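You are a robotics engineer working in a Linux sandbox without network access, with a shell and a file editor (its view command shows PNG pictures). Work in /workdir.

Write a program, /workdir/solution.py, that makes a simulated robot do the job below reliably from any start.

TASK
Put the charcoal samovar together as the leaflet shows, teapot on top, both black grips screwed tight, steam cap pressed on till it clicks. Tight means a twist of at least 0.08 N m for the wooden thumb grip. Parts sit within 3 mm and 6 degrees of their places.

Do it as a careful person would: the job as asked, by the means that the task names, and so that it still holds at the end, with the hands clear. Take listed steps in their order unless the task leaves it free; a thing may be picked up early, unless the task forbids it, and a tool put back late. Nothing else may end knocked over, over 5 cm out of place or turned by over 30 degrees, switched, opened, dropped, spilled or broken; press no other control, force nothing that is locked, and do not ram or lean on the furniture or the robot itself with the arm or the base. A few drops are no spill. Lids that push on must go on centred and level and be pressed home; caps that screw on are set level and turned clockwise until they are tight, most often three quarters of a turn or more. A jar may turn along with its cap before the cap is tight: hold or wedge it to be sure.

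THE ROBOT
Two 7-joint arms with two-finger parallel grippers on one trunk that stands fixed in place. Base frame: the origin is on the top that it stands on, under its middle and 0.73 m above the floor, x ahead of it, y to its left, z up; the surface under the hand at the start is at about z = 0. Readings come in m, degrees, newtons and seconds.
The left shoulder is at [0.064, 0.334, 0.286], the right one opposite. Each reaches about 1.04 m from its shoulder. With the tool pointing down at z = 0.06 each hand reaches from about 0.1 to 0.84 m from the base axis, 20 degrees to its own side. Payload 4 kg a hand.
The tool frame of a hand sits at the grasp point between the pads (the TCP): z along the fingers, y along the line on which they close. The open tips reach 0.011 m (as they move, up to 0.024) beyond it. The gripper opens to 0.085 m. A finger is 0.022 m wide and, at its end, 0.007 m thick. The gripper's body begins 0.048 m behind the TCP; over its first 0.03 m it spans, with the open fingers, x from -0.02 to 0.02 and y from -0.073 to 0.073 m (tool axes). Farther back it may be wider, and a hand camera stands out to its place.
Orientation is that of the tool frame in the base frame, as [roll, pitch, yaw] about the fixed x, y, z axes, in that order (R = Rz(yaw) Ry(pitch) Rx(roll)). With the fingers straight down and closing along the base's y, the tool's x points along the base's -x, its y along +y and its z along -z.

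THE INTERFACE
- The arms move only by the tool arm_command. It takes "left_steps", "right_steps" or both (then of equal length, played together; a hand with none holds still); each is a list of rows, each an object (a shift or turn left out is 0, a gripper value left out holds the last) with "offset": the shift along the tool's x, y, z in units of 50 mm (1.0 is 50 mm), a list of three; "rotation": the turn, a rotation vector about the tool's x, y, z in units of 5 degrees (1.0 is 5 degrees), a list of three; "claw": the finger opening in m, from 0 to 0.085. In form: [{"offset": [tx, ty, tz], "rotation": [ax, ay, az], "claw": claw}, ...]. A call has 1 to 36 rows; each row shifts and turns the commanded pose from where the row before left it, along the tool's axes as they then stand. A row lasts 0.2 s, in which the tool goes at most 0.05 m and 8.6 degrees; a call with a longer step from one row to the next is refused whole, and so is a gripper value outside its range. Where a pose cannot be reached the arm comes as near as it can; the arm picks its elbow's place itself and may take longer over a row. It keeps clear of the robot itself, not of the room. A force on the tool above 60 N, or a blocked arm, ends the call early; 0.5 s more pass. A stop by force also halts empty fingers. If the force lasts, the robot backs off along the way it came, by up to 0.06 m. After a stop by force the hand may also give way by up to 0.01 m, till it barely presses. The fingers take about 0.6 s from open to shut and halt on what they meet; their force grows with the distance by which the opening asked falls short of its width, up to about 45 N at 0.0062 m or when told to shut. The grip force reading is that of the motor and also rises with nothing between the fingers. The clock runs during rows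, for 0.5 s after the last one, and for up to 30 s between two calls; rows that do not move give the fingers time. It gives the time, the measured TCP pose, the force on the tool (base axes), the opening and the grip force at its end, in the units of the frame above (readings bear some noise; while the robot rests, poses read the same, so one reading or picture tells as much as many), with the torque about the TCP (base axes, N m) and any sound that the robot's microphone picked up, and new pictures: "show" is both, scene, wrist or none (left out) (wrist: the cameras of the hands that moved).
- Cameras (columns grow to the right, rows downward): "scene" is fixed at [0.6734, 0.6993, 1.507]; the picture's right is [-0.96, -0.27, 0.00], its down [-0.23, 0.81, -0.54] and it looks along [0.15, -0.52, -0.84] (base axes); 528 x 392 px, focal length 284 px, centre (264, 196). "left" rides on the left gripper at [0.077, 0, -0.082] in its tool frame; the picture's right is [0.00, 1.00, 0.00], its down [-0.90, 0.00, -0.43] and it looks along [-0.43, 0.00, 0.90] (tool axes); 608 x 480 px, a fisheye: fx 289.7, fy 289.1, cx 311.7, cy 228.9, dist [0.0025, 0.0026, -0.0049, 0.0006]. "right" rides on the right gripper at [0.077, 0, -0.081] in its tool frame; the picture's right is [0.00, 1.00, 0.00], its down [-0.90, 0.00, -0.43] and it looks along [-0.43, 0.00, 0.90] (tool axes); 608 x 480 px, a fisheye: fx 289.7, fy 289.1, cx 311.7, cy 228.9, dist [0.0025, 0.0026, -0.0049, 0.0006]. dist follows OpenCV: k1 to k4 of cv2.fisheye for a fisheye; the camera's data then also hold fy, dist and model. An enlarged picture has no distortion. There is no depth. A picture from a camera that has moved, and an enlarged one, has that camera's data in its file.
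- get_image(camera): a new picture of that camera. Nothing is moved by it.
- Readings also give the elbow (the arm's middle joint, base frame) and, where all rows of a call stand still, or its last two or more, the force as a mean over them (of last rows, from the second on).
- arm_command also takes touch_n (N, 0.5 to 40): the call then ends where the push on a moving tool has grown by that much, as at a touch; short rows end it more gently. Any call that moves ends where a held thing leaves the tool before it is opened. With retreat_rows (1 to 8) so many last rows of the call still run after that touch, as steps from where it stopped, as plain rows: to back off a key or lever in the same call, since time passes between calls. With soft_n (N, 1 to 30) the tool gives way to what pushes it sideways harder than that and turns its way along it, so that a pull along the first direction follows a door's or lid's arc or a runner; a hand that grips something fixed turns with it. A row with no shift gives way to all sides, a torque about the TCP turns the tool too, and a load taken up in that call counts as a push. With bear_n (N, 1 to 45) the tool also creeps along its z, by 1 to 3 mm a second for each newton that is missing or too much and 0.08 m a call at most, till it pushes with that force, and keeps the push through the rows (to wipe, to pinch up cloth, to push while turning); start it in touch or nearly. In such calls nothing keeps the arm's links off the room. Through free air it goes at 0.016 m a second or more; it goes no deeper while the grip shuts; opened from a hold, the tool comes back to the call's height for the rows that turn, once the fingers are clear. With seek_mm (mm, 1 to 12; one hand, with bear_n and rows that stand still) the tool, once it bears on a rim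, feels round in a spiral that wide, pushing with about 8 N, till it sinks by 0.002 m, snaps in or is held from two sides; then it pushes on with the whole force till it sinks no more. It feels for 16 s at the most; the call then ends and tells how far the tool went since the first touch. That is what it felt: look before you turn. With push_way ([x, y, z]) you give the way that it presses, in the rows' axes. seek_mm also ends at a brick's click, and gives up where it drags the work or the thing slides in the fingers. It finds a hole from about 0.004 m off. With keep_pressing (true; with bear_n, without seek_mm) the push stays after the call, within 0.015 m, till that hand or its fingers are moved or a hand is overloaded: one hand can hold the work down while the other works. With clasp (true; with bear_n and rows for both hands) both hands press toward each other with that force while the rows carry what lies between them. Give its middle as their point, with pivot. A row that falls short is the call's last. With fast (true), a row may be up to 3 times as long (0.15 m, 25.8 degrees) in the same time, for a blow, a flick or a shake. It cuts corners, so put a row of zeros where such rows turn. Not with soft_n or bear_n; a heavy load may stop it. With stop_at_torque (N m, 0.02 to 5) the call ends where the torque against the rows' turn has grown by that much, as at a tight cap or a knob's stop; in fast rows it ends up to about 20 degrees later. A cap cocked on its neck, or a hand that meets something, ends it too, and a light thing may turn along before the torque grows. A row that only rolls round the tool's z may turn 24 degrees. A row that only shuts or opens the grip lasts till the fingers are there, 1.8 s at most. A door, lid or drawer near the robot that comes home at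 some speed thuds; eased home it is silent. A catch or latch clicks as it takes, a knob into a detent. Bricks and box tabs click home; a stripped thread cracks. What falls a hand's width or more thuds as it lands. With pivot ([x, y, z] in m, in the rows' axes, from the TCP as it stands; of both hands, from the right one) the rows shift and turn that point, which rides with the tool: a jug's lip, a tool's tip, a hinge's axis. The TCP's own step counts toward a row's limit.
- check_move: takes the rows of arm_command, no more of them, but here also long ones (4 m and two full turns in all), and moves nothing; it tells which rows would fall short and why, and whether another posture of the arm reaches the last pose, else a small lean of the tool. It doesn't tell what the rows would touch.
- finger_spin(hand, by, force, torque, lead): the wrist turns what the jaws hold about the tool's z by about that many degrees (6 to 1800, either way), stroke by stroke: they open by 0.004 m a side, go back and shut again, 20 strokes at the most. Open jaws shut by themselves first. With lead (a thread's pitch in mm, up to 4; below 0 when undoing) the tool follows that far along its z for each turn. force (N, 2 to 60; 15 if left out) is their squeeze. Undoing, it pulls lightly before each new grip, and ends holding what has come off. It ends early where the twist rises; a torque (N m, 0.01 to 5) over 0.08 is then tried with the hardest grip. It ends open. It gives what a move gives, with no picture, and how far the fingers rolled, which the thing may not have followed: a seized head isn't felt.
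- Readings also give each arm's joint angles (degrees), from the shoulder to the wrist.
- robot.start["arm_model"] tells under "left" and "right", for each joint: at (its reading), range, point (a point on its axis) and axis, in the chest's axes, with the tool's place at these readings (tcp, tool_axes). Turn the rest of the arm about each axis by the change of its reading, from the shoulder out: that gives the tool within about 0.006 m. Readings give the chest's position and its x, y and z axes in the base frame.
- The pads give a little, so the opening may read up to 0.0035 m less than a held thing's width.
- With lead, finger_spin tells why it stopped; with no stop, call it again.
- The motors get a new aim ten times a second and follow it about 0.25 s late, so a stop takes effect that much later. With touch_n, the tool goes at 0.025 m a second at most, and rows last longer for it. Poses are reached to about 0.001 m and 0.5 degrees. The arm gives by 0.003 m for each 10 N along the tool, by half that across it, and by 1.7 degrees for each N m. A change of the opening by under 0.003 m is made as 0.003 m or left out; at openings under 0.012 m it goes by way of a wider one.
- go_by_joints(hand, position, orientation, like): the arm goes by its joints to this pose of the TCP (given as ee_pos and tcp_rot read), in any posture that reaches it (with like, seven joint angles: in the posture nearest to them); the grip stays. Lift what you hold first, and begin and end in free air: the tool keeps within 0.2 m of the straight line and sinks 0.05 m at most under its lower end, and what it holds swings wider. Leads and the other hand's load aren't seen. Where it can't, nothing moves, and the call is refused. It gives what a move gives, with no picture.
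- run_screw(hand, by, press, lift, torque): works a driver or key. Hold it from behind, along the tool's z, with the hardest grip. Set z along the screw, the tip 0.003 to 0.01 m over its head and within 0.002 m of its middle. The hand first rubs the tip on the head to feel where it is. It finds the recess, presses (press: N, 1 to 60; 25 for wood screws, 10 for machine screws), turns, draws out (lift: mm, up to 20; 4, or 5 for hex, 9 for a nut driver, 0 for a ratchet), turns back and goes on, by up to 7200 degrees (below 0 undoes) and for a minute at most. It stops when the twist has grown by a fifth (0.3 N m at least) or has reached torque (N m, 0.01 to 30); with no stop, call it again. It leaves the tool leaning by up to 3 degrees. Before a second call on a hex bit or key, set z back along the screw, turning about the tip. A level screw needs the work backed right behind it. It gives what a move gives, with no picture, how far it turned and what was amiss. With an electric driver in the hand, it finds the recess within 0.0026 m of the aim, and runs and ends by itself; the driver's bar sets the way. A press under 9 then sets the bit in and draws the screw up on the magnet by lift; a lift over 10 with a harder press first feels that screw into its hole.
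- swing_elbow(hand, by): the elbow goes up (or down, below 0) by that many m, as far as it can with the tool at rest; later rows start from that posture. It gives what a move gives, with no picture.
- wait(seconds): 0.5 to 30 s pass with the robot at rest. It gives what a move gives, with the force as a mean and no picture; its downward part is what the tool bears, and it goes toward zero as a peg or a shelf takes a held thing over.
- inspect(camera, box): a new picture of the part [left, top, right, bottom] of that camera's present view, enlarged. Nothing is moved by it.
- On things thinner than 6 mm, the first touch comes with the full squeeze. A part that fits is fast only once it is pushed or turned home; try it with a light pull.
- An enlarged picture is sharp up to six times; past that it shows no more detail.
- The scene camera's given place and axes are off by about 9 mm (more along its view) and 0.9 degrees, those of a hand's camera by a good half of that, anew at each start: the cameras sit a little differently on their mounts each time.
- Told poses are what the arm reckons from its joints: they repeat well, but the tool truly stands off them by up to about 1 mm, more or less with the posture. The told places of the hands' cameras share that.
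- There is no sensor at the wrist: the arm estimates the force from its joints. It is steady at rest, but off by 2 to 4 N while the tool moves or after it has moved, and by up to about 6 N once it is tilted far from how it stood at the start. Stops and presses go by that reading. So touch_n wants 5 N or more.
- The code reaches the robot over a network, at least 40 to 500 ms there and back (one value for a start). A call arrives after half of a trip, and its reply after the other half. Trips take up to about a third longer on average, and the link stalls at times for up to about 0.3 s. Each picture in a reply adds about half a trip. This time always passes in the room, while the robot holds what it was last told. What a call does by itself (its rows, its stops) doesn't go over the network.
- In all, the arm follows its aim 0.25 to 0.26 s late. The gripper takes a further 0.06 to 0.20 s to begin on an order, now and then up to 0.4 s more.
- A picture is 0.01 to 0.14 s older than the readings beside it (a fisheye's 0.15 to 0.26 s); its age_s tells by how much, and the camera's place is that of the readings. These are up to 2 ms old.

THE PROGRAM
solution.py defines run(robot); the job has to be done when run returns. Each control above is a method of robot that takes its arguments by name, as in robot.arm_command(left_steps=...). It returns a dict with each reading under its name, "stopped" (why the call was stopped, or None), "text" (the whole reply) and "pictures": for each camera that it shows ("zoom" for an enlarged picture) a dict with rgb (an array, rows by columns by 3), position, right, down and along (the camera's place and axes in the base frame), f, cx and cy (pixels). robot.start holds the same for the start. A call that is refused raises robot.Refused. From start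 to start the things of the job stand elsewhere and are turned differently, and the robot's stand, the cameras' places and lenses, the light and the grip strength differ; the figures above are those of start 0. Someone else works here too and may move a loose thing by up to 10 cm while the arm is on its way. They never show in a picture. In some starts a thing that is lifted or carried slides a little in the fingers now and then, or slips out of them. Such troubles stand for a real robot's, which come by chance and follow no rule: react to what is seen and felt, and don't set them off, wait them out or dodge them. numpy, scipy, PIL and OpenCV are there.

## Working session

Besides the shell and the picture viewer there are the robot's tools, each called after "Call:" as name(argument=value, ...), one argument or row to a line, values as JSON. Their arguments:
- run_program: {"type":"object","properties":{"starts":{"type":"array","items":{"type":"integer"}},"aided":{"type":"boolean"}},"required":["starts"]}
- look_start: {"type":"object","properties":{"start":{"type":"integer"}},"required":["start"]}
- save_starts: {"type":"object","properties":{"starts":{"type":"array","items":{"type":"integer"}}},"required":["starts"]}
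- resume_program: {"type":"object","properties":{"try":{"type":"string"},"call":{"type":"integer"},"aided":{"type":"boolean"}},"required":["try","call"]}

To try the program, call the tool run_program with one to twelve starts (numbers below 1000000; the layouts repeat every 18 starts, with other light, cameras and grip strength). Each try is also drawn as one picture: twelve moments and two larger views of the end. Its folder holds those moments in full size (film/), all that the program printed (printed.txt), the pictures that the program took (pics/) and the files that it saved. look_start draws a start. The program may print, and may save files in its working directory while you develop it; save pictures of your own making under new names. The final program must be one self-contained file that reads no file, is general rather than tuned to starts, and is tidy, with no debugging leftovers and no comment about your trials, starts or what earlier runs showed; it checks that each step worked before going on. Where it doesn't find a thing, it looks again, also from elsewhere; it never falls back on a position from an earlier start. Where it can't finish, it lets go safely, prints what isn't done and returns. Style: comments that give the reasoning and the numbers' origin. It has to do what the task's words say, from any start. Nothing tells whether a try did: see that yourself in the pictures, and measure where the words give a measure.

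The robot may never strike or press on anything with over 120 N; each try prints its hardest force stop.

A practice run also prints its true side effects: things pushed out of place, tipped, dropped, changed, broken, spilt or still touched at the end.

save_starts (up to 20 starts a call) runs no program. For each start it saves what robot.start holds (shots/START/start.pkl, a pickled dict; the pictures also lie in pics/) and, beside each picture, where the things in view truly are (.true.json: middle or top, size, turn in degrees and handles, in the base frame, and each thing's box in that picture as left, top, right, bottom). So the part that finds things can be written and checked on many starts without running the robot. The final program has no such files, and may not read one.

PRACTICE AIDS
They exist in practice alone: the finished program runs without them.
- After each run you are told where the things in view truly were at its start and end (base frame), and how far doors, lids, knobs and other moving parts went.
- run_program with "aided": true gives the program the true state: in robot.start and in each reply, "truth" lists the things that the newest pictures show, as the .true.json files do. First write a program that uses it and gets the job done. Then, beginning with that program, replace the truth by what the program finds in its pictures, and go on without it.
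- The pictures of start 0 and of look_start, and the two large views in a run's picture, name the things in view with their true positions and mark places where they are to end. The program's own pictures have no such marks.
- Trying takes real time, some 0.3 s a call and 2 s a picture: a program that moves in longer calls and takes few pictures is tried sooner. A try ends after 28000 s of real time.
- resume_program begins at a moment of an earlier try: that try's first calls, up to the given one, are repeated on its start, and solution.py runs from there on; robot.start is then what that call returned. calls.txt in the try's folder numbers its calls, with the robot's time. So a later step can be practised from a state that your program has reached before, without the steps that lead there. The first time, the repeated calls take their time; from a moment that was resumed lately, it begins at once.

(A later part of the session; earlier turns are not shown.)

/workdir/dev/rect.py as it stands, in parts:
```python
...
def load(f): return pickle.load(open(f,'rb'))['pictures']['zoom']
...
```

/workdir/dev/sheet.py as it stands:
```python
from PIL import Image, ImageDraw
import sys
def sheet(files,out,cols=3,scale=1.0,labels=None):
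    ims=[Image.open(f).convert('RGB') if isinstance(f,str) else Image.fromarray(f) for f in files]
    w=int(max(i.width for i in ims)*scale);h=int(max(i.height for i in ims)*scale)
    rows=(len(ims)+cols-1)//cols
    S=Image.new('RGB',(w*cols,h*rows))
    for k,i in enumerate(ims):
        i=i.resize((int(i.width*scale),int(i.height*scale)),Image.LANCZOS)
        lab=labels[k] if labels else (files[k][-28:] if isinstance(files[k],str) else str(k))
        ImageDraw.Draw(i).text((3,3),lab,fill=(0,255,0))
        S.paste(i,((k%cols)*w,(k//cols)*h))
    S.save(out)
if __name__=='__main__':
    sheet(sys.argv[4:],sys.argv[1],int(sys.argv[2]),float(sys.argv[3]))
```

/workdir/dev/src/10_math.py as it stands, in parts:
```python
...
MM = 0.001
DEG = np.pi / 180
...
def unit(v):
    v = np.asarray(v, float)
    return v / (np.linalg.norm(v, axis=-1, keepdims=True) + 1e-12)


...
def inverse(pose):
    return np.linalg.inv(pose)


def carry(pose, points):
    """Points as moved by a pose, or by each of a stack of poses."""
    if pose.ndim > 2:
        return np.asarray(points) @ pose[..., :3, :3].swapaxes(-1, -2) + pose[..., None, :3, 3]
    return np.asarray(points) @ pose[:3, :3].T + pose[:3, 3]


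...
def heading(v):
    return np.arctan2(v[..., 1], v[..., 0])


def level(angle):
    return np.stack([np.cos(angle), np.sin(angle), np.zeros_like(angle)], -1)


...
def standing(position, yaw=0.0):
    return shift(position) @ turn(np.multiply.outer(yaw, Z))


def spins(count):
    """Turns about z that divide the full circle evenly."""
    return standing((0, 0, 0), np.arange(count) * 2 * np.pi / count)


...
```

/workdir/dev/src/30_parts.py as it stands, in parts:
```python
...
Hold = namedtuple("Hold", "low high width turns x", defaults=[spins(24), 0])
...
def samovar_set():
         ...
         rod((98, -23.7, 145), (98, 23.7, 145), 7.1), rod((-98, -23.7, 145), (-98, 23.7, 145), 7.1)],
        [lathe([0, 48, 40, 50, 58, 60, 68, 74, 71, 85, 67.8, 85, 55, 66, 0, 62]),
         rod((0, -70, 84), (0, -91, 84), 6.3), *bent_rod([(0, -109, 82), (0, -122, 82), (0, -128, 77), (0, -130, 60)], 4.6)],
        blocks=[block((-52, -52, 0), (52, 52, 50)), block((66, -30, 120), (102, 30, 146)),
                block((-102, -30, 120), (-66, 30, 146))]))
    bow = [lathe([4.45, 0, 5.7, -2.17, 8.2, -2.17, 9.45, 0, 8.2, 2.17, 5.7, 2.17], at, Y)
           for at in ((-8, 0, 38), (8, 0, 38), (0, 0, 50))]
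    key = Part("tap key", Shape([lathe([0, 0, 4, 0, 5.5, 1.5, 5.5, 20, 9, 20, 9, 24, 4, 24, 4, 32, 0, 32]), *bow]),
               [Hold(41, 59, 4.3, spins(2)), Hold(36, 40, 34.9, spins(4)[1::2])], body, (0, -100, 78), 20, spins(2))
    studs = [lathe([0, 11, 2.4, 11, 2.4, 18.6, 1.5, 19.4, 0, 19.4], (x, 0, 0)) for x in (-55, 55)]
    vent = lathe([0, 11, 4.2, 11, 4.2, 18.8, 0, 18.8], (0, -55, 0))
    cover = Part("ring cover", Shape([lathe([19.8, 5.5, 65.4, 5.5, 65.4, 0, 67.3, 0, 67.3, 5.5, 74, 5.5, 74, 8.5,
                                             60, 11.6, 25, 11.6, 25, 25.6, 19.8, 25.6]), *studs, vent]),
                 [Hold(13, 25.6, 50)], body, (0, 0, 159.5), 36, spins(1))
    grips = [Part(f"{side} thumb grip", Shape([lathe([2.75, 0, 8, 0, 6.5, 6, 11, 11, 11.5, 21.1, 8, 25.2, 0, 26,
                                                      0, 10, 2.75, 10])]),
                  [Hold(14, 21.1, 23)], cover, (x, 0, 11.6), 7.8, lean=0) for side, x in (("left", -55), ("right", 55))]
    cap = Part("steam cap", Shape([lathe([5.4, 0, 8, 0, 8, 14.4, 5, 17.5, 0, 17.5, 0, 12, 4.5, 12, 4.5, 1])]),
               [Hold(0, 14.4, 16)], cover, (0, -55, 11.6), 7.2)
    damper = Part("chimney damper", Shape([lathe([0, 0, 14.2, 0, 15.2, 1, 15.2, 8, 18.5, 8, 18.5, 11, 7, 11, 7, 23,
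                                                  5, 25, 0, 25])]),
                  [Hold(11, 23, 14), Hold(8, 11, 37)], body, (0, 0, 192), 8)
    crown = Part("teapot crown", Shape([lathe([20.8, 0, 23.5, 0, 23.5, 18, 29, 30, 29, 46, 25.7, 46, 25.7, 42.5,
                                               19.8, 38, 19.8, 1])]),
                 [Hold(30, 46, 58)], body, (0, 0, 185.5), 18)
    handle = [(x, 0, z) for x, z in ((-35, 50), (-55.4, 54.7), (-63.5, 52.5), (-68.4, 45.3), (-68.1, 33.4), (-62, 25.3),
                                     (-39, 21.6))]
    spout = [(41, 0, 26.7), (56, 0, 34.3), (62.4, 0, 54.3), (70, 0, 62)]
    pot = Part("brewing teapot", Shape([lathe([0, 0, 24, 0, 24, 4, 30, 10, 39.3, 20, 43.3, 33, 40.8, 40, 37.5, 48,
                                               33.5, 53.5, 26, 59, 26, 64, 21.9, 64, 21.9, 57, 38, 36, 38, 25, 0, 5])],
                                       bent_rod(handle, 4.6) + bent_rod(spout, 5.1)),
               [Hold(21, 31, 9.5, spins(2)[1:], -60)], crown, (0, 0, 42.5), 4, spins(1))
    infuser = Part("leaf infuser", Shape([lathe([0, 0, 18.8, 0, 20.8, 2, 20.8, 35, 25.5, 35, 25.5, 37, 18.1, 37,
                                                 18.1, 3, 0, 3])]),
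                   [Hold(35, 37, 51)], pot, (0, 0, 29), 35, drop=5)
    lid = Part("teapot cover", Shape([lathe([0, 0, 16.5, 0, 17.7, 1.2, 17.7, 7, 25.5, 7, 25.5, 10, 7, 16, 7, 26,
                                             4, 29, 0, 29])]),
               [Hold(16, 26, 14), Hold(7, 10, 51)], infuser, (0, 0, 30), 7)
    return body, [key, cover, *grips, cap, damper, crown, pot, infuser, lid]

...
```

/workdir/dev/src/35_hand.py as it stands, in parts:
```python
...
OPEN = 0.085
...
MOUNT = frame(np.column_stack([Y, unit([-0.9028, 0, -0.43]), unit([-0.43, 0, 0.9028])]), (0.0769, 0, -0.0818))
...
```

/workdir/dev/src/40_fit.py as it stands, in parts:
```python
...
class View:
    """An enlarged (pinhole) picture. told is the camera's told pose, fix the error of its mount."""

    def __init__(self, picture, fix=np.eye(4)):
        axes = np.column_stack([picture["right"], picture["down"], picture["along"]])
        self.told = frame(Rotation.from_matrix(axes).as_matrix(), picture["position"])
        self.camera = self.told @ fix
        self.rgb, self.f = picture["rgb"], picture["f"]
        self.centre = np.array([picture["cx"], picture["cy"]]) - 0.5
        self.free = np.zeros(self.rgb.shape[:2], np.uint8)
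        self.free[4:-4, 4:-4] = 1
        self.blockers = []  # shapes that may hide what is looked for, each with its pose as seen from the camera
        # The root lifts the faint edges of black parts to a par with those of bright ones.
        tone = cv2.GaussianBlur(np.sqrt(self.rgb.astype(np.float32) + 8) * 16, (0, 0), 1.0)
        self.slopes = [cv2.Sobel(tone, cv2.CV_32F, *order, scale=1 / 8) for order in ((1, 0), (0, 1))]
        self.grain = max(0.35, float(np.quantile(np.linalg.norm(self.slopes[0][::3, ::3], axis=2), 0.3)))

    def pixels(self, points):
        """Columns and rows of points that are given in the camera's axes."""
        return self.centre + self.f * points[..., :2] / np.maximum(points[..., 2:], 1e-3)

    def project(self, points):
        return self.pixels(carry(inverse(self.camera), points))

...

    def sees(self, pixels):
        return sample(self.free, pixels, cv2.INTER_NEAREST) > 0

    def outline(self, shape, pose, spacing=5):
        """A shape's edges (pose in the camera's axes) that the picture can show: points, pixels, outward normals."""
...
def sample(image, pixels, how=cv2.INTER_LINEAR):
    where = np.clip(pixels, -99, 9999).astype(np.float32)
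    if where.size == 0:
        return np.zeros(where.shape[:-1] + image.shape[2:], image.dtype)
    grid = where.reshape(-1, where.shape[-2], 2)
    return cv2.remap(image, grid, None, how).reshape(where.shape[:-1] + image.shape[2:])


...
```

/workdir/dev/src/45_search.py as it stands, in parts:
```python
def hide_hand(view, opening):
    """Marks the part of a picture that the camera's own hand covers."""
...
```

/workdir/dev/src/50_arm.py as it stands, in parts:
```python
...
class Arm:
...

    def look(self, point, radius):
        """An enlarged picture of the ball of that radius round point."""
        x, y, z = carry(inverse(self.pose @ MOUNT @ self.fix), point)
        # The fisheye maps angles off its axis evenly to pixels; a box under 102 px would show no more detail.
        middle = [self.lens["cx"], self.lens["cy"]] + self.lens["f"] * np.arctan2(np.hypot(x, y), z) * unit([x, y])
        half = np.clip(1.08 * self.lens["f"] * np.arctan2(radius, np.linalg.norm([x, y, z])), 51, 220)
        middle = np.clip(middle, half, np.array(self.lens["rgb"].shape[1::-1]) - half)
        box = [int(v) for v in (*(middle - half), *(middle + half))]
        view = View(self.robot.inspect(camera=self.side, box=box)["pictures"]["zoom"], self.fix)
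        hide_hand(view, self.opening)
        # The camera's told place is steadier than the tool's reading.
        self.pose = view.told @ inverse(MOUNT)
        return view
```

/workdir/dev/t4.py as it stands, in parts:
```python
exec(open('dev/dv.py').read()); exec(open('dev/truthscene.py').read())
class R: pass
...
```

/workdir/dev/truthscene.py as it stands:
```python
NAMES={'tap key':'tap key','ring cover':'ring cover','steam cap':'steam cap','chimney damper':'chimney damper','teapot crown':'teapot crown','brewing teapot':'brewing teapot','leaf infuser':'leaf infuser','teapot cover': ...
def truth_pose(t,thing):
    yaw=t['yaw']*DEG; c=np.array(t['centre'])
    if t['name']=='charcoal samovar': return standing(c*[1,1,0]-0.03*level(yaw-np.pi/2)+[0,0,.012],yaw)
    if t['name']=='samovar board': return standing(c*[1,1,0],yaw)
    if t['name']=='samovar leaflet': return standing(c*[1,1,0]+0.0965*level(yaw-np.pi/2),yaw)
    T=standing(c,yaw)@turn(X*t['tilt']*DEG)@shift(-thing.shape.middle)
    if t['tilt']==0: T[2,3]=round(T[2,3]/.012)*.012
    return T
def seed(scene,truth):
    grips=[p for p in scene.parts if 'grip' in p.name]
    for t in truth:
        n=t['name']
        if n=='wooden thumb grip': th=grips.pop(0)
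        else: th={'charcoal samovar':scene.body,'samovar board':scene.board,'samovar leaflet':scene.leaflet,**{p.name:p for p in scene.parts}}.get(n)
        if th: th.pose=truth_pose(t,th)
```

View /workdir/start0/pics/000_left.png

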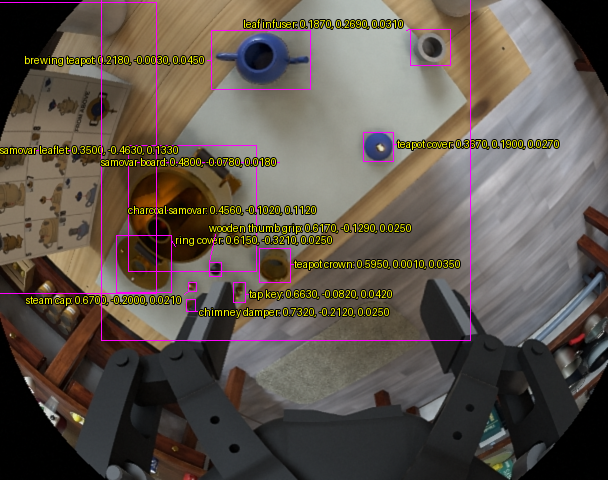

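```bash
cd /workdir && ls runs runs/009_start0 runs/009_start0/pics shots/0 shots/0/pics viz | head -150; cat shots/3/pics/*scene.true.json | head -c 1500
```

```text
runs:
002_start1
003_start0
004_start7
005_start0
006_start11
007_start11
008_start29
009_start0
009_start8
010_start11
011_start0
012_start11
013_start11
014_start11

runs/009_start0:
calls.txt
film
film.png
left_home.pkl
left_home.png
left_out.pkl
left_out.png
pics
printed.txt
right_home.pkl
right_home.png
right_leaf.pkl
right_leaf.png
solution.py

runs/009_start0/pics:
000_left.json
000_left.png
000_right.json
000_right.png
000_scene.json
000_scene.png
004_left.json
004_left.png
008_right.json
008_right.png
039_left.json
039_left.png
041_right.json
041_right.png

shots/0:
pics
start.pkl

shots/0/pics:
000_left.json
000_left.png
000_left.true.json
000_right.json
000_right.png
000_right.true.json
000_scene.json
000_scene.png
000_scene.true.json

viz:
a.png
cal8.pkl
cal8b.pkl
r.png
s.png
tab.txt
{"time_s": 0.0, "things": [{"name": "charcoal samovar", "centre": [0.429, -0.048, 0.112], "size": [0.211, 0.208, 0.2], "yaw": 137.0, "tilt": 0, "foot_top_z": [0.012, 0.212], "box": [387, 203, 432, 244]}, {"name": "tap key", "centre": [0.608, -0.376, 0.02], "size": [0.034, 0.018, 0.059], "yaw": -47.0, "tilt": 101, "foot_top_z": [0.006, 0.034]}, {"name": "ring cover", "centre": [0.587, -0.196, 0.025], "size": [0.148, 0.148, 0.026], "yaw": -115.0, "tilt": 0, "foot_top_z": [0.012, 0.038], "box": [350, 199, 377, 222]}, {"name": "chimney damper", "centre": [0.742, -0.085, 0.025], "size": [0.037, 0.037, 0.025], "yaw": 149.0, "tilt": 0, "foot_top_z": [0.012, 0.037], "box": [335, 225, 342, 232]}, {"name": "teapot crown", "centre": [0.283, 0.351, 0.035], "size": [0.058, 0.058, 0.046], "yaw": 149.0, "tilt": 0, "foot_top_z": [0.012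, 0.058], "box": [442, 304, 459, 318]}, {"name": "brewing teapot", "centre": [0.231, 0.061, 0.045], "size": [0.148, 0.086, 0.066], "yaw": -156.0, "tilt": 0, "foot_top_z": [0.012, 0.078], "box": [432, 244, 452, 260]}, {"name": "leaf infuser", "centre": [0.353, 0.237, 0.031], "size": [0.051, 0.051, 0.037], "yaw": -33.0, "tilt": 0, "foot_top_z": [0.012, 0.049], "box": [422, 281, 435, 292]}, {"name": "teapot cover", "centre": [0.519, 0.13, 0.027], "size": [0.051, 0.051, 0.029], "yaw": -144.0, "tilt": 0, "foot_top_z": [0.012, 0.041], "box": [383, 262, 393, 272]}, {"name": "wooden thumb grip", "centre": [0.759, -0.239, 0.025], "size": [0.023, 0.023, 0.026], "yaw": 63
```

```bash
cd /workdir && python dev/sheet.py viz/s.png 2 1.0 runs/009_start0/left_home.png runs/009_start0/right_home.png runs/009_start8/left_home.png runs/009_start8/right_home.png; cat runs/009_start0/printed.txt | head -20; cat runs/009_start0/pics/004_left.json; sed -n 1,60p runs/009_start0/solution.py | tail -30
```

```text
left t 3.5 to [0.44 0.4  0.38] err mm [0.8 1.  1. ] deg [-0.3 -0.1  0. ] F [-3.9, -1.6, -1.5] op 0.0851 J [-52.7, 17.9, -58.5, 80.3, 14.9, 90.2, 175.5]
left 13.2 [-26.0, 14.7, -0.7, 77.7, 0.1, 87.7, 0.4] None
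right t 15.1 to [ 0.44 -0.4   0.38] err mm [-0.4 -0.3 -0.2] deg [ 0.1  0.  -0. ] F [-0.3, 1.5, -1.3] op 0.0851 J [117.7, -44.7, 71.2, 83.5, 44.0, 107.7, 143.4]
right 23.2 [-24.6, 14.6, 1.2, 77.7, -0.1, 87.7, 0.8] None
{'stopped': None, 'text': 'every row is in reach', 'every row is in reach': ''}
{'stopped': None, 'text': 'right hand would fall short: row 3, 4 (row 3: joint 4 at its end (1 is at the shoulder); short by 0.078 m and 5.0 degrees; no clear posture reaches the last pose from here)', 'right hand would fall short': 'row 3, 4 (row 3: joint 4 at its end (1 is at the shoulder); short by 0.078 m and 5.0 degrees; no clear posture reaches the last pose from here)'}
{'stopped': None, 'text': "right hand would fall short: row 5 (row 5: the arm would meet the robot's body; short by 0.039 m and 4.0 degrees; no clear posture reaches the last pose from here)", 'right hand would fall short': "row 5 (row 5: the arm would meet the robot's body; short by 0.039 m and 4.0 degrees; no clear posture reaches the last pose from here)"}
{'stopped': None, 'text': 'every row is in reach', 'every row is in reach': ''}
 [0.1 1.1 0. ] [ 0.1 -0.2 -0.1] [ 0.6 -0.3  0.2] [ 0.1 -0.2 -0.1] [-0.6 -0.6  0.2] [-0.   0.3 -0.1] [7.1, 36.0, -13.1, 58.1, 7.6, 86.9, 1.7] [0.7, 0.5, -1.5]
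 [0.3 0.3 0. ] [ 0.1 -0.1  0.1] [0.3 0.3 0.1] [ 0.1 -0.1  0.1] [-0.6  0.2  0.3] [ 0.1 -0.1  0.1] [-2.7, 39.1, -35.9, 58.1, 21.7, 88.5, 93.0] [0.5, 0.1, 0.2]
 [-0.2 -0.4  1.1] [-0.3  0.2 -0.1] [ 0.5  0.  -0.2] [ 0.2  0.3 -0.1] [-0.4 -0.1 -0.2] [ 0.3 -0.1  0.4] [-3.4, 8.7, -53.2, 102.3, 7.2, 72.3, 98.8] [1.2, -1.0, -1.2]
 [-0.5  0.   1.3] [-0.  -0.2 -0.2] [ 0.5  0.2 -0.3] [-0.1  0.1  0.1] [-0.4 -0.1 -0.2] [-0.1  0.1  0.1] [-26.3, -5.4, -28.8, 102.9, -2.5, 81.9, 18.1] [0.3, 0.1, -1.6]
 [ 0.5 -0.4  0.9] [-0.  0.  0.] [-0.1  0.4 -0.2] [-0.  0.  0.] [ 0.1 -0.1  0. ] [-0.  0.  0.] [-1.5, 53.7, -10.6, 51.1, 8.8, 75.8, -87.0] [0.9, 1.3, -0.8]
 [-0.8  0.2 -0.4] [ 0.   0.1 -0.1] [0.3 0.5 0.3] [ 0.   0.1 -0.1] [-0.2 -0.5 -0.3] [ 0.1 -0.4  0. ] [-42.7, 16.1, -23.7, 77.4, 6.1, 87.5, -5.4] [1.3, -1.7, -0.3]
time: 61.4
left_ee_pos: [0.4398, 0.5094, 0.3697]
left_tcp_rot: [179.9, 0.1, 24.9]
left_ft_force: [-1.5, -0.7, -2.3]
left_mean force: [-1.49, -0.7, -2.3]
left_ft_torque: [-0.01, -0.05, 0.28]
{"position": [0.5099, 0.5417, 0.4513], "right": [0.42, -0.9075, 0.0014], "down": [-0.8182, -0.3779, 0.4331], "along": [-0.3926, -0.1831, -0.9013], "f": 289.7, "cx": 311.7, "cy": 228.9, "fy": 289.1, "dist": [0.0025, 0.0026, -0.0049, 0.0006], "model": "fisheye", "age_s": 0.189}            s.last=s.r.arm_command(**{h+'_steps':rows[i:i+36]},**kw)
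            if s.last['stopped']: print('STOP',s.last['stopped']); break
        return s.last
    def move(s,h,p,R=None,step=0.04,astep=7.5,claw=None,**kw):
        if R is None: R=s.pose(h)[1]
        r=s.cmd(h,s.rows(h,p,R,step,astep,claw),**kw)
        p1,R1=s.pose(h)
        print(h,'t',r['time'],'to',np.array(p),'err mm',np.round((p1-p)*1e3,1),'deg',np.round(np.degrees(Rot.from_matrix(R1@R.T).as_rotvec()),1),'F',r[h+'_ft_force'],'op',r[h+'_opening'],'J',r[h+'_joint angles'])
        return r
    def claw(s,h,c,**kw):
        r=s.cmd(h,[{'claw':c}],**kw); print(h,'claw',c,r[h+'_opening'],r[h+'_gripper_force'],r[h+'_ft_force']); return r
    def save(s,name,r):
        pickle.dump(r,open(name+'.pkl','wb'))
    def zoom(s,h,box,name):
        r=s.r.inspect(camera=h,box=[int(b) for b in box]); s.save(name,r)
        cv2.imwrite(name+'.png',r['pictures']['zoom']['rgb'][...,::-1]); return r
    def shot(s,h,name):
        r=s.r.get_image(camera=h); s.save(name,r)
        cv2.imwrite(name+'.png',r['pictures'][h]['rgb'][...,::-1]); return r
    def truth(s,name,r=None):
        T=(r or s.r.start)['truth']
        return [t for t in T if t['name']==name]
def project(pic,P):
    P=np.atleast_2d(P)-pic['position']; x=P@pic['right']; y=P@pic['down']; z=P@pic['along']
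    if pic.get('model')=='fisheye':
        r=np.hypot(x,y)+1e-12; t=np.arctan2(r,z); k=pic['dist']; td=t*(1+k[0]*t**2+k[1]*t**4+k[2]*t**6+k[3]*t**8)
        return np.c_[pic['cx']+pic['f']*td*x/r, pic['cy']+pic['fy']*td*y/r]
    return np.c_[pic['cx']+pic['f']*x/z, pic['cy']+pic['f']*y/z]
def zoom_at(x,h,pic,P,rad,name):
    u=project(pic,P)[0]; d=np.linalg.norm(np.array(P)-pic['position']); w=pic['f']*rad/d
```

View /workdir/viz/s.png

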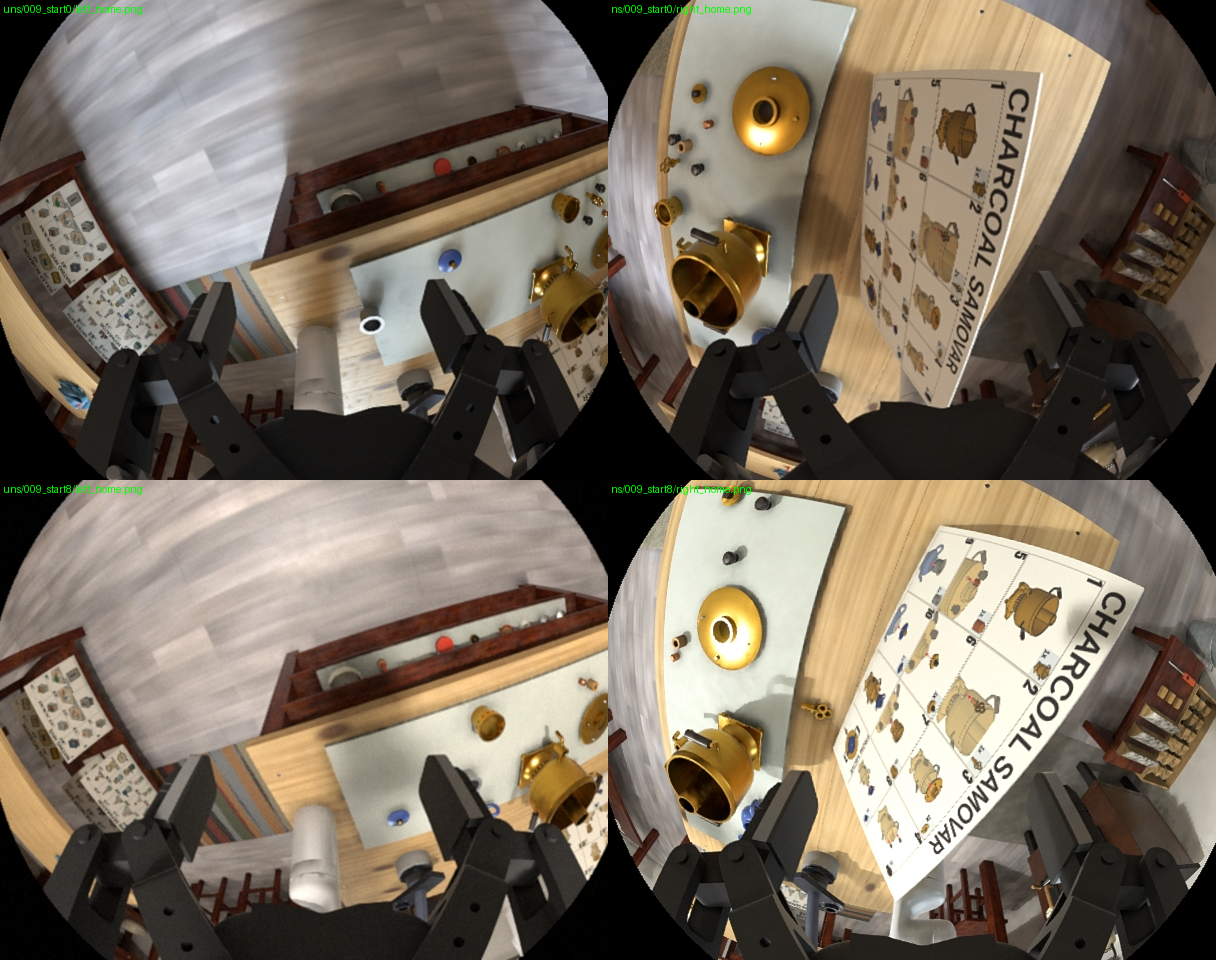

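```bash
cd /workdir && export OMP_NUM_THREADS=1 && python - <<'E'
import pickle,json,glob,numpy as np
np.set_printoptions(precision=3,suppress=True,linewidth=200)
for n in range(18):
    try: s=pickle.load(open('shots/%d/start.pkl'%n,'rb'))
    except: continue
    T={t['name']:t for t in json.load(open('shots/%d/pics/000_scene.true.json'%n))['things']}
    b=T['samovar board']; yaw=np.radians(b['yaw']); R=np.array([[np.cos(yaw),np.sin(yaw)],[-np.sin(yaw),np.cos(yaw)]])
    off=[]
    for t in json.load(open('shots/%d/pics/000_scene.true.json'%n))['things']:
        q=R@(np.array(t['centre'][:2])-b['centre'][:2])
        if 'leaflet' in t['name']: lf=q
        elif abs(q[0])>.45 or abs(q[1])>.155: off.append((t['name'].split()[-1],np.round(q*1e3).astype(int).tolist()))
    print(n,s['left_ee_pos'],s['right_ee_pos'],s['left_tcp_rot'][2],s['right_tcp_rot'][2],'leaf',np.round(lf*1e3),off)
print(s['pictures']['left']['f'],s['pictures']['left']['fy'],s['pictures']['left']['dist'],s['pictures']['left']['cx'],s['pictures']['left']['cy'])
import cv2; print(cv2.__version__)
E
```

```text
0 [0.3667, 0.0809, 0.4281] [0.3642, -0.2809, 0.3792] 180.0 -179.9 leaf [-180.  364.] [('infuser', [453, -38])]
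1 [0.3566, 0.1195, 0.4032] [0.4107, -0.2073, 0.3382] -180.0 180.0 leaf [-289.  335.] [('crown', [20, -160]), ('infuser', [477, -68]), ('grip', [-452, 44])]
2 [0.3681, 0.0775, 0.4302] [0.3727, -0.2698, 0.335] -180.0 180.0 leaf [-250.  361.] [('damper', [-455, 1]), ('cover', [233, -178]), ('cap', [-422, 189])]
3 [0.4231, 0.1799, 0.3628] [0.3899, -0.2435, 0.384] -180.0 180.0 leaf [-337.  315.] [('crown', [380, -158]), ('cover', [57, -158]), ('cap', [-184, 195])]
4 [0.3634, 0.0961, 0.377] [0.3035, -0.2225, 0.4137] -180.0 -179.9 leaf [-312.  326.] [('damper', [-278, 175]), ('infuser', [193, -181]), ('cap', [-367, 157])]
5 [0.4378, 0.1391, 0.3338] [0.4548, -0.2973, 0.3428] 179.8 180.0 leaf [-336.  393.] [('grip', [-194, 230])]
6 [0.4419, 0.1271, 0.3224] [0.386, -0.25, 0.3748] -180.0 -180.0 leaf [-329.  346.] [('damper', [-103, 161]), ('cap', [-395, -161])]
7 [0.3649, 0.0931, 0.4134] [0.4041, -0.2193, 0.3609] -179.8 -180.0 leaf [-229.  307.] [('key', [-43, -156]), ('infuser', [280, -159])]
8 [0.4427, 0.1256, 0.3407] [0.2826, -0.597, 0.4058] -179.9 180.0 leaf [-259.  374.] [('key', [-129, 211])]
9 [0.3687, 0.0745, 0.3643] [0.3262, -0.1895, 0.3895] 180.0 179.9 leaf [-262.  329.] [('crown', [157, -181])]
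10 [0.3706, 0.0677, 0.3983] [0.3934, -0.2383, 0.3864] 180.0 -179.9 leaf [-352.  369.] [('cover', [255, -159]), ('cap', [-482, 34])]
11 [0.3611, 0.1055, 0.3575] [0.3704, -0.2731, 0.3317] -180.0 -180.0 leaf [-328.  381.] [('damper', [-451, -5]), ('cap', [-380, 157])]
12 [0.3679, 0.0799, 0.3951] [0.2992, -0.2279, 0.4279] -179.9 -179.9 leaf [-328.  381.] [('damper', [-457, 175]), ('infuser', [476, -70])]
13 [0.4372, 0.1417, 0.355] [0.4093, -0.2099, 0.362] -179.9 -180.0 leaf [-308.  381.] [('cover', [171, -180]), ('cap', [-121, 194])]
15 [0.4436, 0.1203, 0.3217] [0.3972, -0.2315, 0.3621] -180.0 180.0 leaf [-274.  330.] [('crown', [79, -161]), ('cover', [311, -178])]
16 [0.347, 0.1446, 0.4224] [0.4107, -0.2066, 0.349] 180.0 -179.8 leaf [-259.  378.] [('damper', [-231, 160]), ('cover', [475, -39])]
17 [0.362, 0.1021, 0.4287] [0.396, -0.2335, 0.333] -180.0 -179.9 leaf [-302.  369.] [('key', [-25, -175]), ('grip', [-319, -155]), ('grip', [-332, 201])]
289.7 289.1 [ 0.003  0.003 -0.005  0.001] 311.7 228.9
4.12.0
```

```bash
cd /workdir && export OMP_NUM_THREADS=1 && python - <<'E'
import re
def sub(f,a,b):
    s=open(f).read(); assert s.count(a)==1,(f,a,s.count(a)); open(f,'w').write(s.replace(a,b))
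f='dev/src/40_fit.py'
sub(f,'''    """An enlarged (pinhole) picture. told is the camera's told pose, fix the error of its mount."""''','''    """A whole (fisheye) or an enlarged (pinhole) picture. told is the camera's told pose, fix its mount's error."""''')
sub(f,'''        self.rgb, self.f = picture["rgb"], picture["f"]
''','''        self.rgb, self.f, self.dist = picture["rgb"], picture["f"], picture.get("dist")
        self.scale = np.array([self.f, picture.get("fy", self.f)])
''')
sub(f,'''        self.free[4:-4, 4:-4] = 1
''','''        self.free[4:-4, 4:-4] = 1
        if self.dist is not None:  # the fisheye's image ends about 62 degrees off its axis
            self.free &= cv2.circle(0 * self.free, self.centre.astype(int), int(60 * DEG * self.f), 1, -1)
''')
sub(f,'''        return self.centre + self.f * points[..., :2] / np.maximum(points[..., 2:], 1e-3)
''','''        if self.dist is None:
            return self.centre + self.scale * points[..., :2] / np.maximum(points[..., 2:], 1e-3)
        aside = np.hypot(points[..., :1], points[..., 1:2]) + 1e-9
        angle = np.minimum(np.arctan2(aside, points[..., 2:]), np.pi / 2)
        return self.centre + self.scale * points[..., :2] * (angle * np.polyval([*self.dist[::-1], 1], angle ** 2) / aside)
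''')
s=open(f).read()
s=re.sub(r'    def on_level\(self.*?\n\n    def sees','    def sees',s,flags=re.S)
s=s.replace('''    grid = where.reshape(-1, where.shape[-2], 2)
    return cv2.remap(image, grid, None, how).reshape(where.shape[:-1] + image.shape[2:])''','''    grid = where.reshape(-1, where.shape[-2], 2)
    return cv2.remap(image, grid, None, how).reshape(where.shape[:-1] + image.shape[2:])''')
open(f,'w').write(s)
f='dev/src/30_parts.py'
sub(f,'body, (0, 0, 185.5), 18)','body, (0, 0, 185), 18)')
sub(f,'25.7, 46, 25.7, 42.5,\n                                               19.8, 38,','25.7, 46, 25.7, 40,\n                                               19.8, 36,')
sub(f,'crown, (0, 0, 42.5), 4, spins(1))','crown, (0, 0, 40), 6, spins(1))')
sub(f,'[Hold(41, 59, 4.3, spins(2)), Hold(36, 40, 34.9, spins(4)[1::2])], body, (0, -100, 78), 20, spins(2))','[Hold(41, 59, 4.3, spins(2)), Hold(20, 24, 18), Hold(36, 40, 34.9, spins(4)[1::2])],\n               body, (0, -100, 78), 20, spins(2))')
f='dev/src/50_arm.py'
sub(f,'''    def look(self, point, radius):''','''    def view(self, picture):
        view = View(picture, self.fix)
        hide_hand(view, self.opening)
        # The camera's told place is steadier than the tool's reading.
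        self.pose = view.told @ inverse(MOUNT)
        return view

    def glance(self):
        return self.view(self.robot.get_image(camera=self.side)["pictures"][self.side])

    def look(self, point, radius):''')
sub(f,'''        view = View(self.robot.inspect(camera=self.side, box=box)["pictures"]["zoom"], self.fix)
        hide_hand(view, self.opening)
        # The camera's told place is steadier than the tool's reading.
        self.pose = view.told @ inverse(MOUNT)
        return view
''','''        return self.view(self.robot.inspect(camera=self.side, box=box)["pictures"]["zoom"])
''')
E
cat >> dev/dv.py <<'E'
def fishview(pic,fix=np.eye(4)):
    v=View(pic,fix); hide_hand(v,OPEN); return v
def truth(n): return json.load(open('/workdir/shots/%d/pics/000_scene.true.json'%(n%18)))['things']
exec(open('/workdir/dev/truthscene.py').read())
E
python - <<'E'
exec(open('dev/dv.py').read())
z=pickle.load(open(glob.glob('runs/005_start0/z_*.pkl')[0],'rb'))['pictures']['zoom']; print({k:v for k,v in z.items() if k!='rgb'})
ims=[]
for n in (0,8):
    v=fishview(pickle.load(open('runs/009_start%d/right_home.pkl'%n,'rb'))['pictures']['right'])
    t=[t for t in truth(n) if 'leaflet' in t['name']][0]; print(t)
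    P=truth_pose(t,None)
    c=np.array([(-210,0,0),(210,0,0),(210,153,265),(-210,153,265)])*MM
    im=v.rgb.copy(); im[v.free==0]//=2
    for a,b in zip(c,np.roll(c,1,0)):
        for q in v.project(carry(P,np.linspace(a,b,30))): cv2.circle(im,q.astype(int),1,(0,255,0),-1)
    ims.append(im)
    tone=np.log(cv2.GaussianBlur(v.rgb.astype(np.float32),(0,0),1.5)+8); p=tone[...,2]-.6*tone[...,0]
    ims.append(np.repeat(np.clip((p-.8)*150,0,255).astype(np.uint8)[...,None],3,2))
sheet(ims,'viz/s.png',2)
E
```

```text
{'position': array([ 0.291 , -0.2668,  0.3955]), 'right': array([-0.7096,  0.7046, -0.0017]), 'down': array([0.6073, 0.6127, 0.5059]), 'along': array([ 0.3574,  0.358 , -0.8626]), 'f': 620.3, 'cx': 306.0, 'cy': 100.3, 'age_s': 0.173}
{'name': 'samovar leaflet', 'centre': [0.35, -0.463, 0.133], 'size': [0.42, 0.193, 0.265], 'yaw': 147.0, 'tilt': 0, 'foot_top_z': [0.0, 0.265], 'box': [335, 143, 417, 187]}
{'name': 'samovar leaflet', 'centre': [0.365, -0.49, 0.133], 'size': [0.42, 0.193, 0.265], 'yaw': 128.0, 'tilt': 0, 'foot_top_z': [0.0, 0.265], 'box': [335, 143, 418, 212]}
```

View /workdir/viz/s.png

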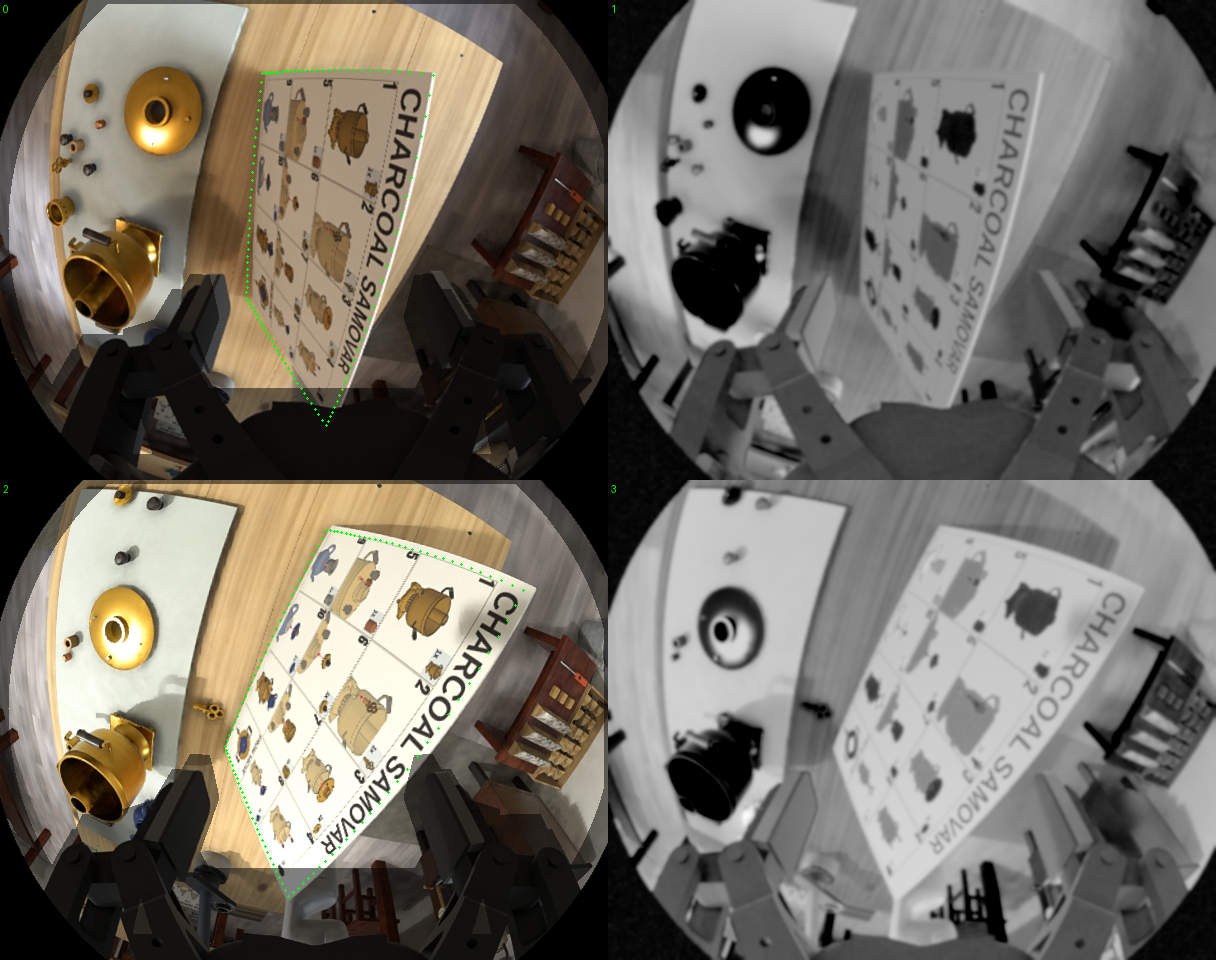

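```bash
cd /workdir && export OMP_NUM_THREADS=1 && cat > dev/src/47_rough.py <<'E'


def log_colours(view, blur):
    return np.log(cv2.GaussianBlur(view.rgb.astype(np.float32), (0, 0), blur) + 8)


def paleness(view):
    """High for the off-white board, middling for wood, low for brass, whether lit or in shadow."""
    return log_colours(view, 1.5) @ np.float32([-0.8, 0, 1])


def busyness(view):
    """High for print: the density of fine dark and light detail."""
    detail = np.abs(log_colours(view, 0.7) - log_colours(view, 2.5)).mean(2)
    return np.log(cv2.GaussianBlur(np.minimum(detail, 0.15), (0, 0), 4) + 0.02)


def scan(views, images, inner, outer, poses):
    """For each pose, by how much the images are higher at its inner points than at the outer ones paired with them."""
    score = 0.0
    for view, image in zip(views, images):
        a, b = (view.project(carry(poses, points)) for points in (inner, outer))
        # Capping each pair keeps a few strong contrasts from outvoting the rest of the outline.
        score = score + (np.clip(sample(image, a) - sample(image, b), -0.4, 0.4) * view.sees(a) * view.sees(b)).mean(1)
    return score


def border(corners, width):
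    """Pairs of points along a rectangle's sides, width inside and width outside of it."""
    ahead = np.roll(corners, -1, 0) - corners
    inward = np.repeat(unit(np.roll(ahead, -1, 0)), 8, 0)
    line = (corners[:, None] + np.linspace(0.08, 0.92, 8)[:, None] * ahead[:, None]).reshape(-1, 3)
    return line + width * inward, line - width * inward
E
cat > dev/t9.py <<'E'
exec(open('dev/dv.py').read())
GRID=np.stack(np.meshgrid(np.arange(0.15,0.86,0.02),np.arange(-0.7,0.71,0.02),[0]),-1).reshape(-1,3)
def best(views,measure,pairs,yaws,z):
    images=[measure(v) for v in views]
    poses=[standing(GRID+z*Z,y) for y in yaws]
    sc=np.concatenate([scan(views,images,*pairs(.022),p) for p in poses]); poses=np.concatenate(poses)
    P=poses[sc.argmax()]; rnd=np.random.default_rng(0); s0=sc.max()
    for w in (.018,.012,.008):
        c=P@standing(rnd.normal(0,w*.6,(600,3))*(1,1,0),rnd.normal(0,w*2,600)); s=scan(views,images,*pairs(w),c); P=c[s.argmax()]
    return P,s0,s.max()
ring=level(np.arange(12)*30*DEG)
bodyp=lambda w:[np.concatenate([r*ring+h*Z for h in (.09,.15)]) for r in (.071-w,.08+w)]
bc=np.array([(-460,-165,12),(460,-165,12),(460,165,12),(-460,165,12)])*MM
lc=np.array([(-210,0,0),(210,0,0),(210,160,262),(-210,160,262)])*MM
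for n in map(int,sys.argv[1:]):
    s=pickle.load(open('shots/%d/start.pkl'%n,'rb')); views=[fishview(s['pictures'][h]) for h in('left','right')]
    if n in(0,8): views+=[fishview(pickle.load(open('runs/009_start%d/%s_home.pkl'%(n,h),'rb'))['pictures'][h]) for h in('left','right')]
    T={t['name']:truth_pose(t,None) for t in truth(n) if 'samovar' in t['name']}
    out=[];t0=time.time()
    for name,m,pairs,yaws,z in (('charcoal samovar',lambda v:-paleness(v),bodyp,[0],.012),('samovar board',paleness,lambda w:border(bc,w),np.arange(0,180,5)*DEG,0),('samovar leaflet',busyness,lambda w:border(lc,w*1.5),np.arange(0,360,8)*DEG,0)):
        P,a,b=best(views,m,pairs,yaws,z); d=inverse(T[name])@P
        out.append('%s %5.0f %5.0f %4.0f (%.2f %.2f)'%(name[-5:],d[0,3]*1e3,d[1,3]*1e3,heading(d[:3,0])/DEG if len(yaws)>1 else 0,a,b))
    print(n,*out,'%.1fs'%(time.time()-t0))
E
python dev/t9.py 0 1 2 3 4 5 6 7 8 9 10 11 12 13 15 16 17
```

```text
0 movar     6    -1    0 (1.21 1.22) board    10     2   -0 (0.56 0.48) aflet    33    -7    1 (0.55 0.49) 3.6s
1 movar     2     4    0 (0.58 0.61) board     3    -0    1 (0.37 0.38) aflet   268   -46  133 (0.37 0.32) 1.8s
2 movar    13     3    0 (0.53 0.40) board     1     2    0 (0.49 0.47) aflet     1  -160  -94 (0.33 0.27) 1.7s
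3 movar     6    11    0 (0.69 0.61) board     8     0   -0 (0.34 0.38) aflet   295  -236   37 (0.30 0.27) 1.7s
4 movar    -9    -2    0 (0.56 0.56) board    11    -4    1 (0.55 0.43) aflet   111  -149  -60 (0.35 0.31) 1.7s
5 movar   -13    13    0 (0.64 0.57) board    -3     7    1 (0.39 0.38) aflet   324  -416  143 (0.28 0.22) 1.7s
6 movar     9     3    0 (0.63 0.63) board     9    -2   -1 (0.36 0.33) aflet    91  -338  -60 (0.30 0.20) 1.7s
7 movar    23    66    0 (0.56 0.55) board    -0    -0   -0 (0.40 0.41) aflet    91  -153  -93 (0.37 0.35) 1.6s
8 movar   -14    12    0 (1.07 0.94) board    -4    -2   -0 (0.68 0.55) aflet   -30    -5   -1 (0.49 0.50) 3.2s
9 movar     9    22    0 (0.58 0.56) board    -4     1    0 (0.47 0.41) aflet   162  -118  -66 (0.37 0.28) 1.6s
10 movar    -6     5    0 (0.66 0.63) board    -2     0    0 (0.45 0.49) aflet   314  -436  -39 (0.37 0.30) 1.6s
11 movar     9   -15    0 (0.61 0.52) board     9    -3    0 (0.41 0.37) aflet   -99    -9   -3 (0.35 0.25) 1.6sTraceback (most recent call last):
  File "/workdir/dev/t9.py", line 21, in <module>
    P,a,b=best(views,m,pairs,yaws,z); d=inverse(T[name])@P
                                                ~^^^^^^
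KeyError: 'samovar leaflet'
```

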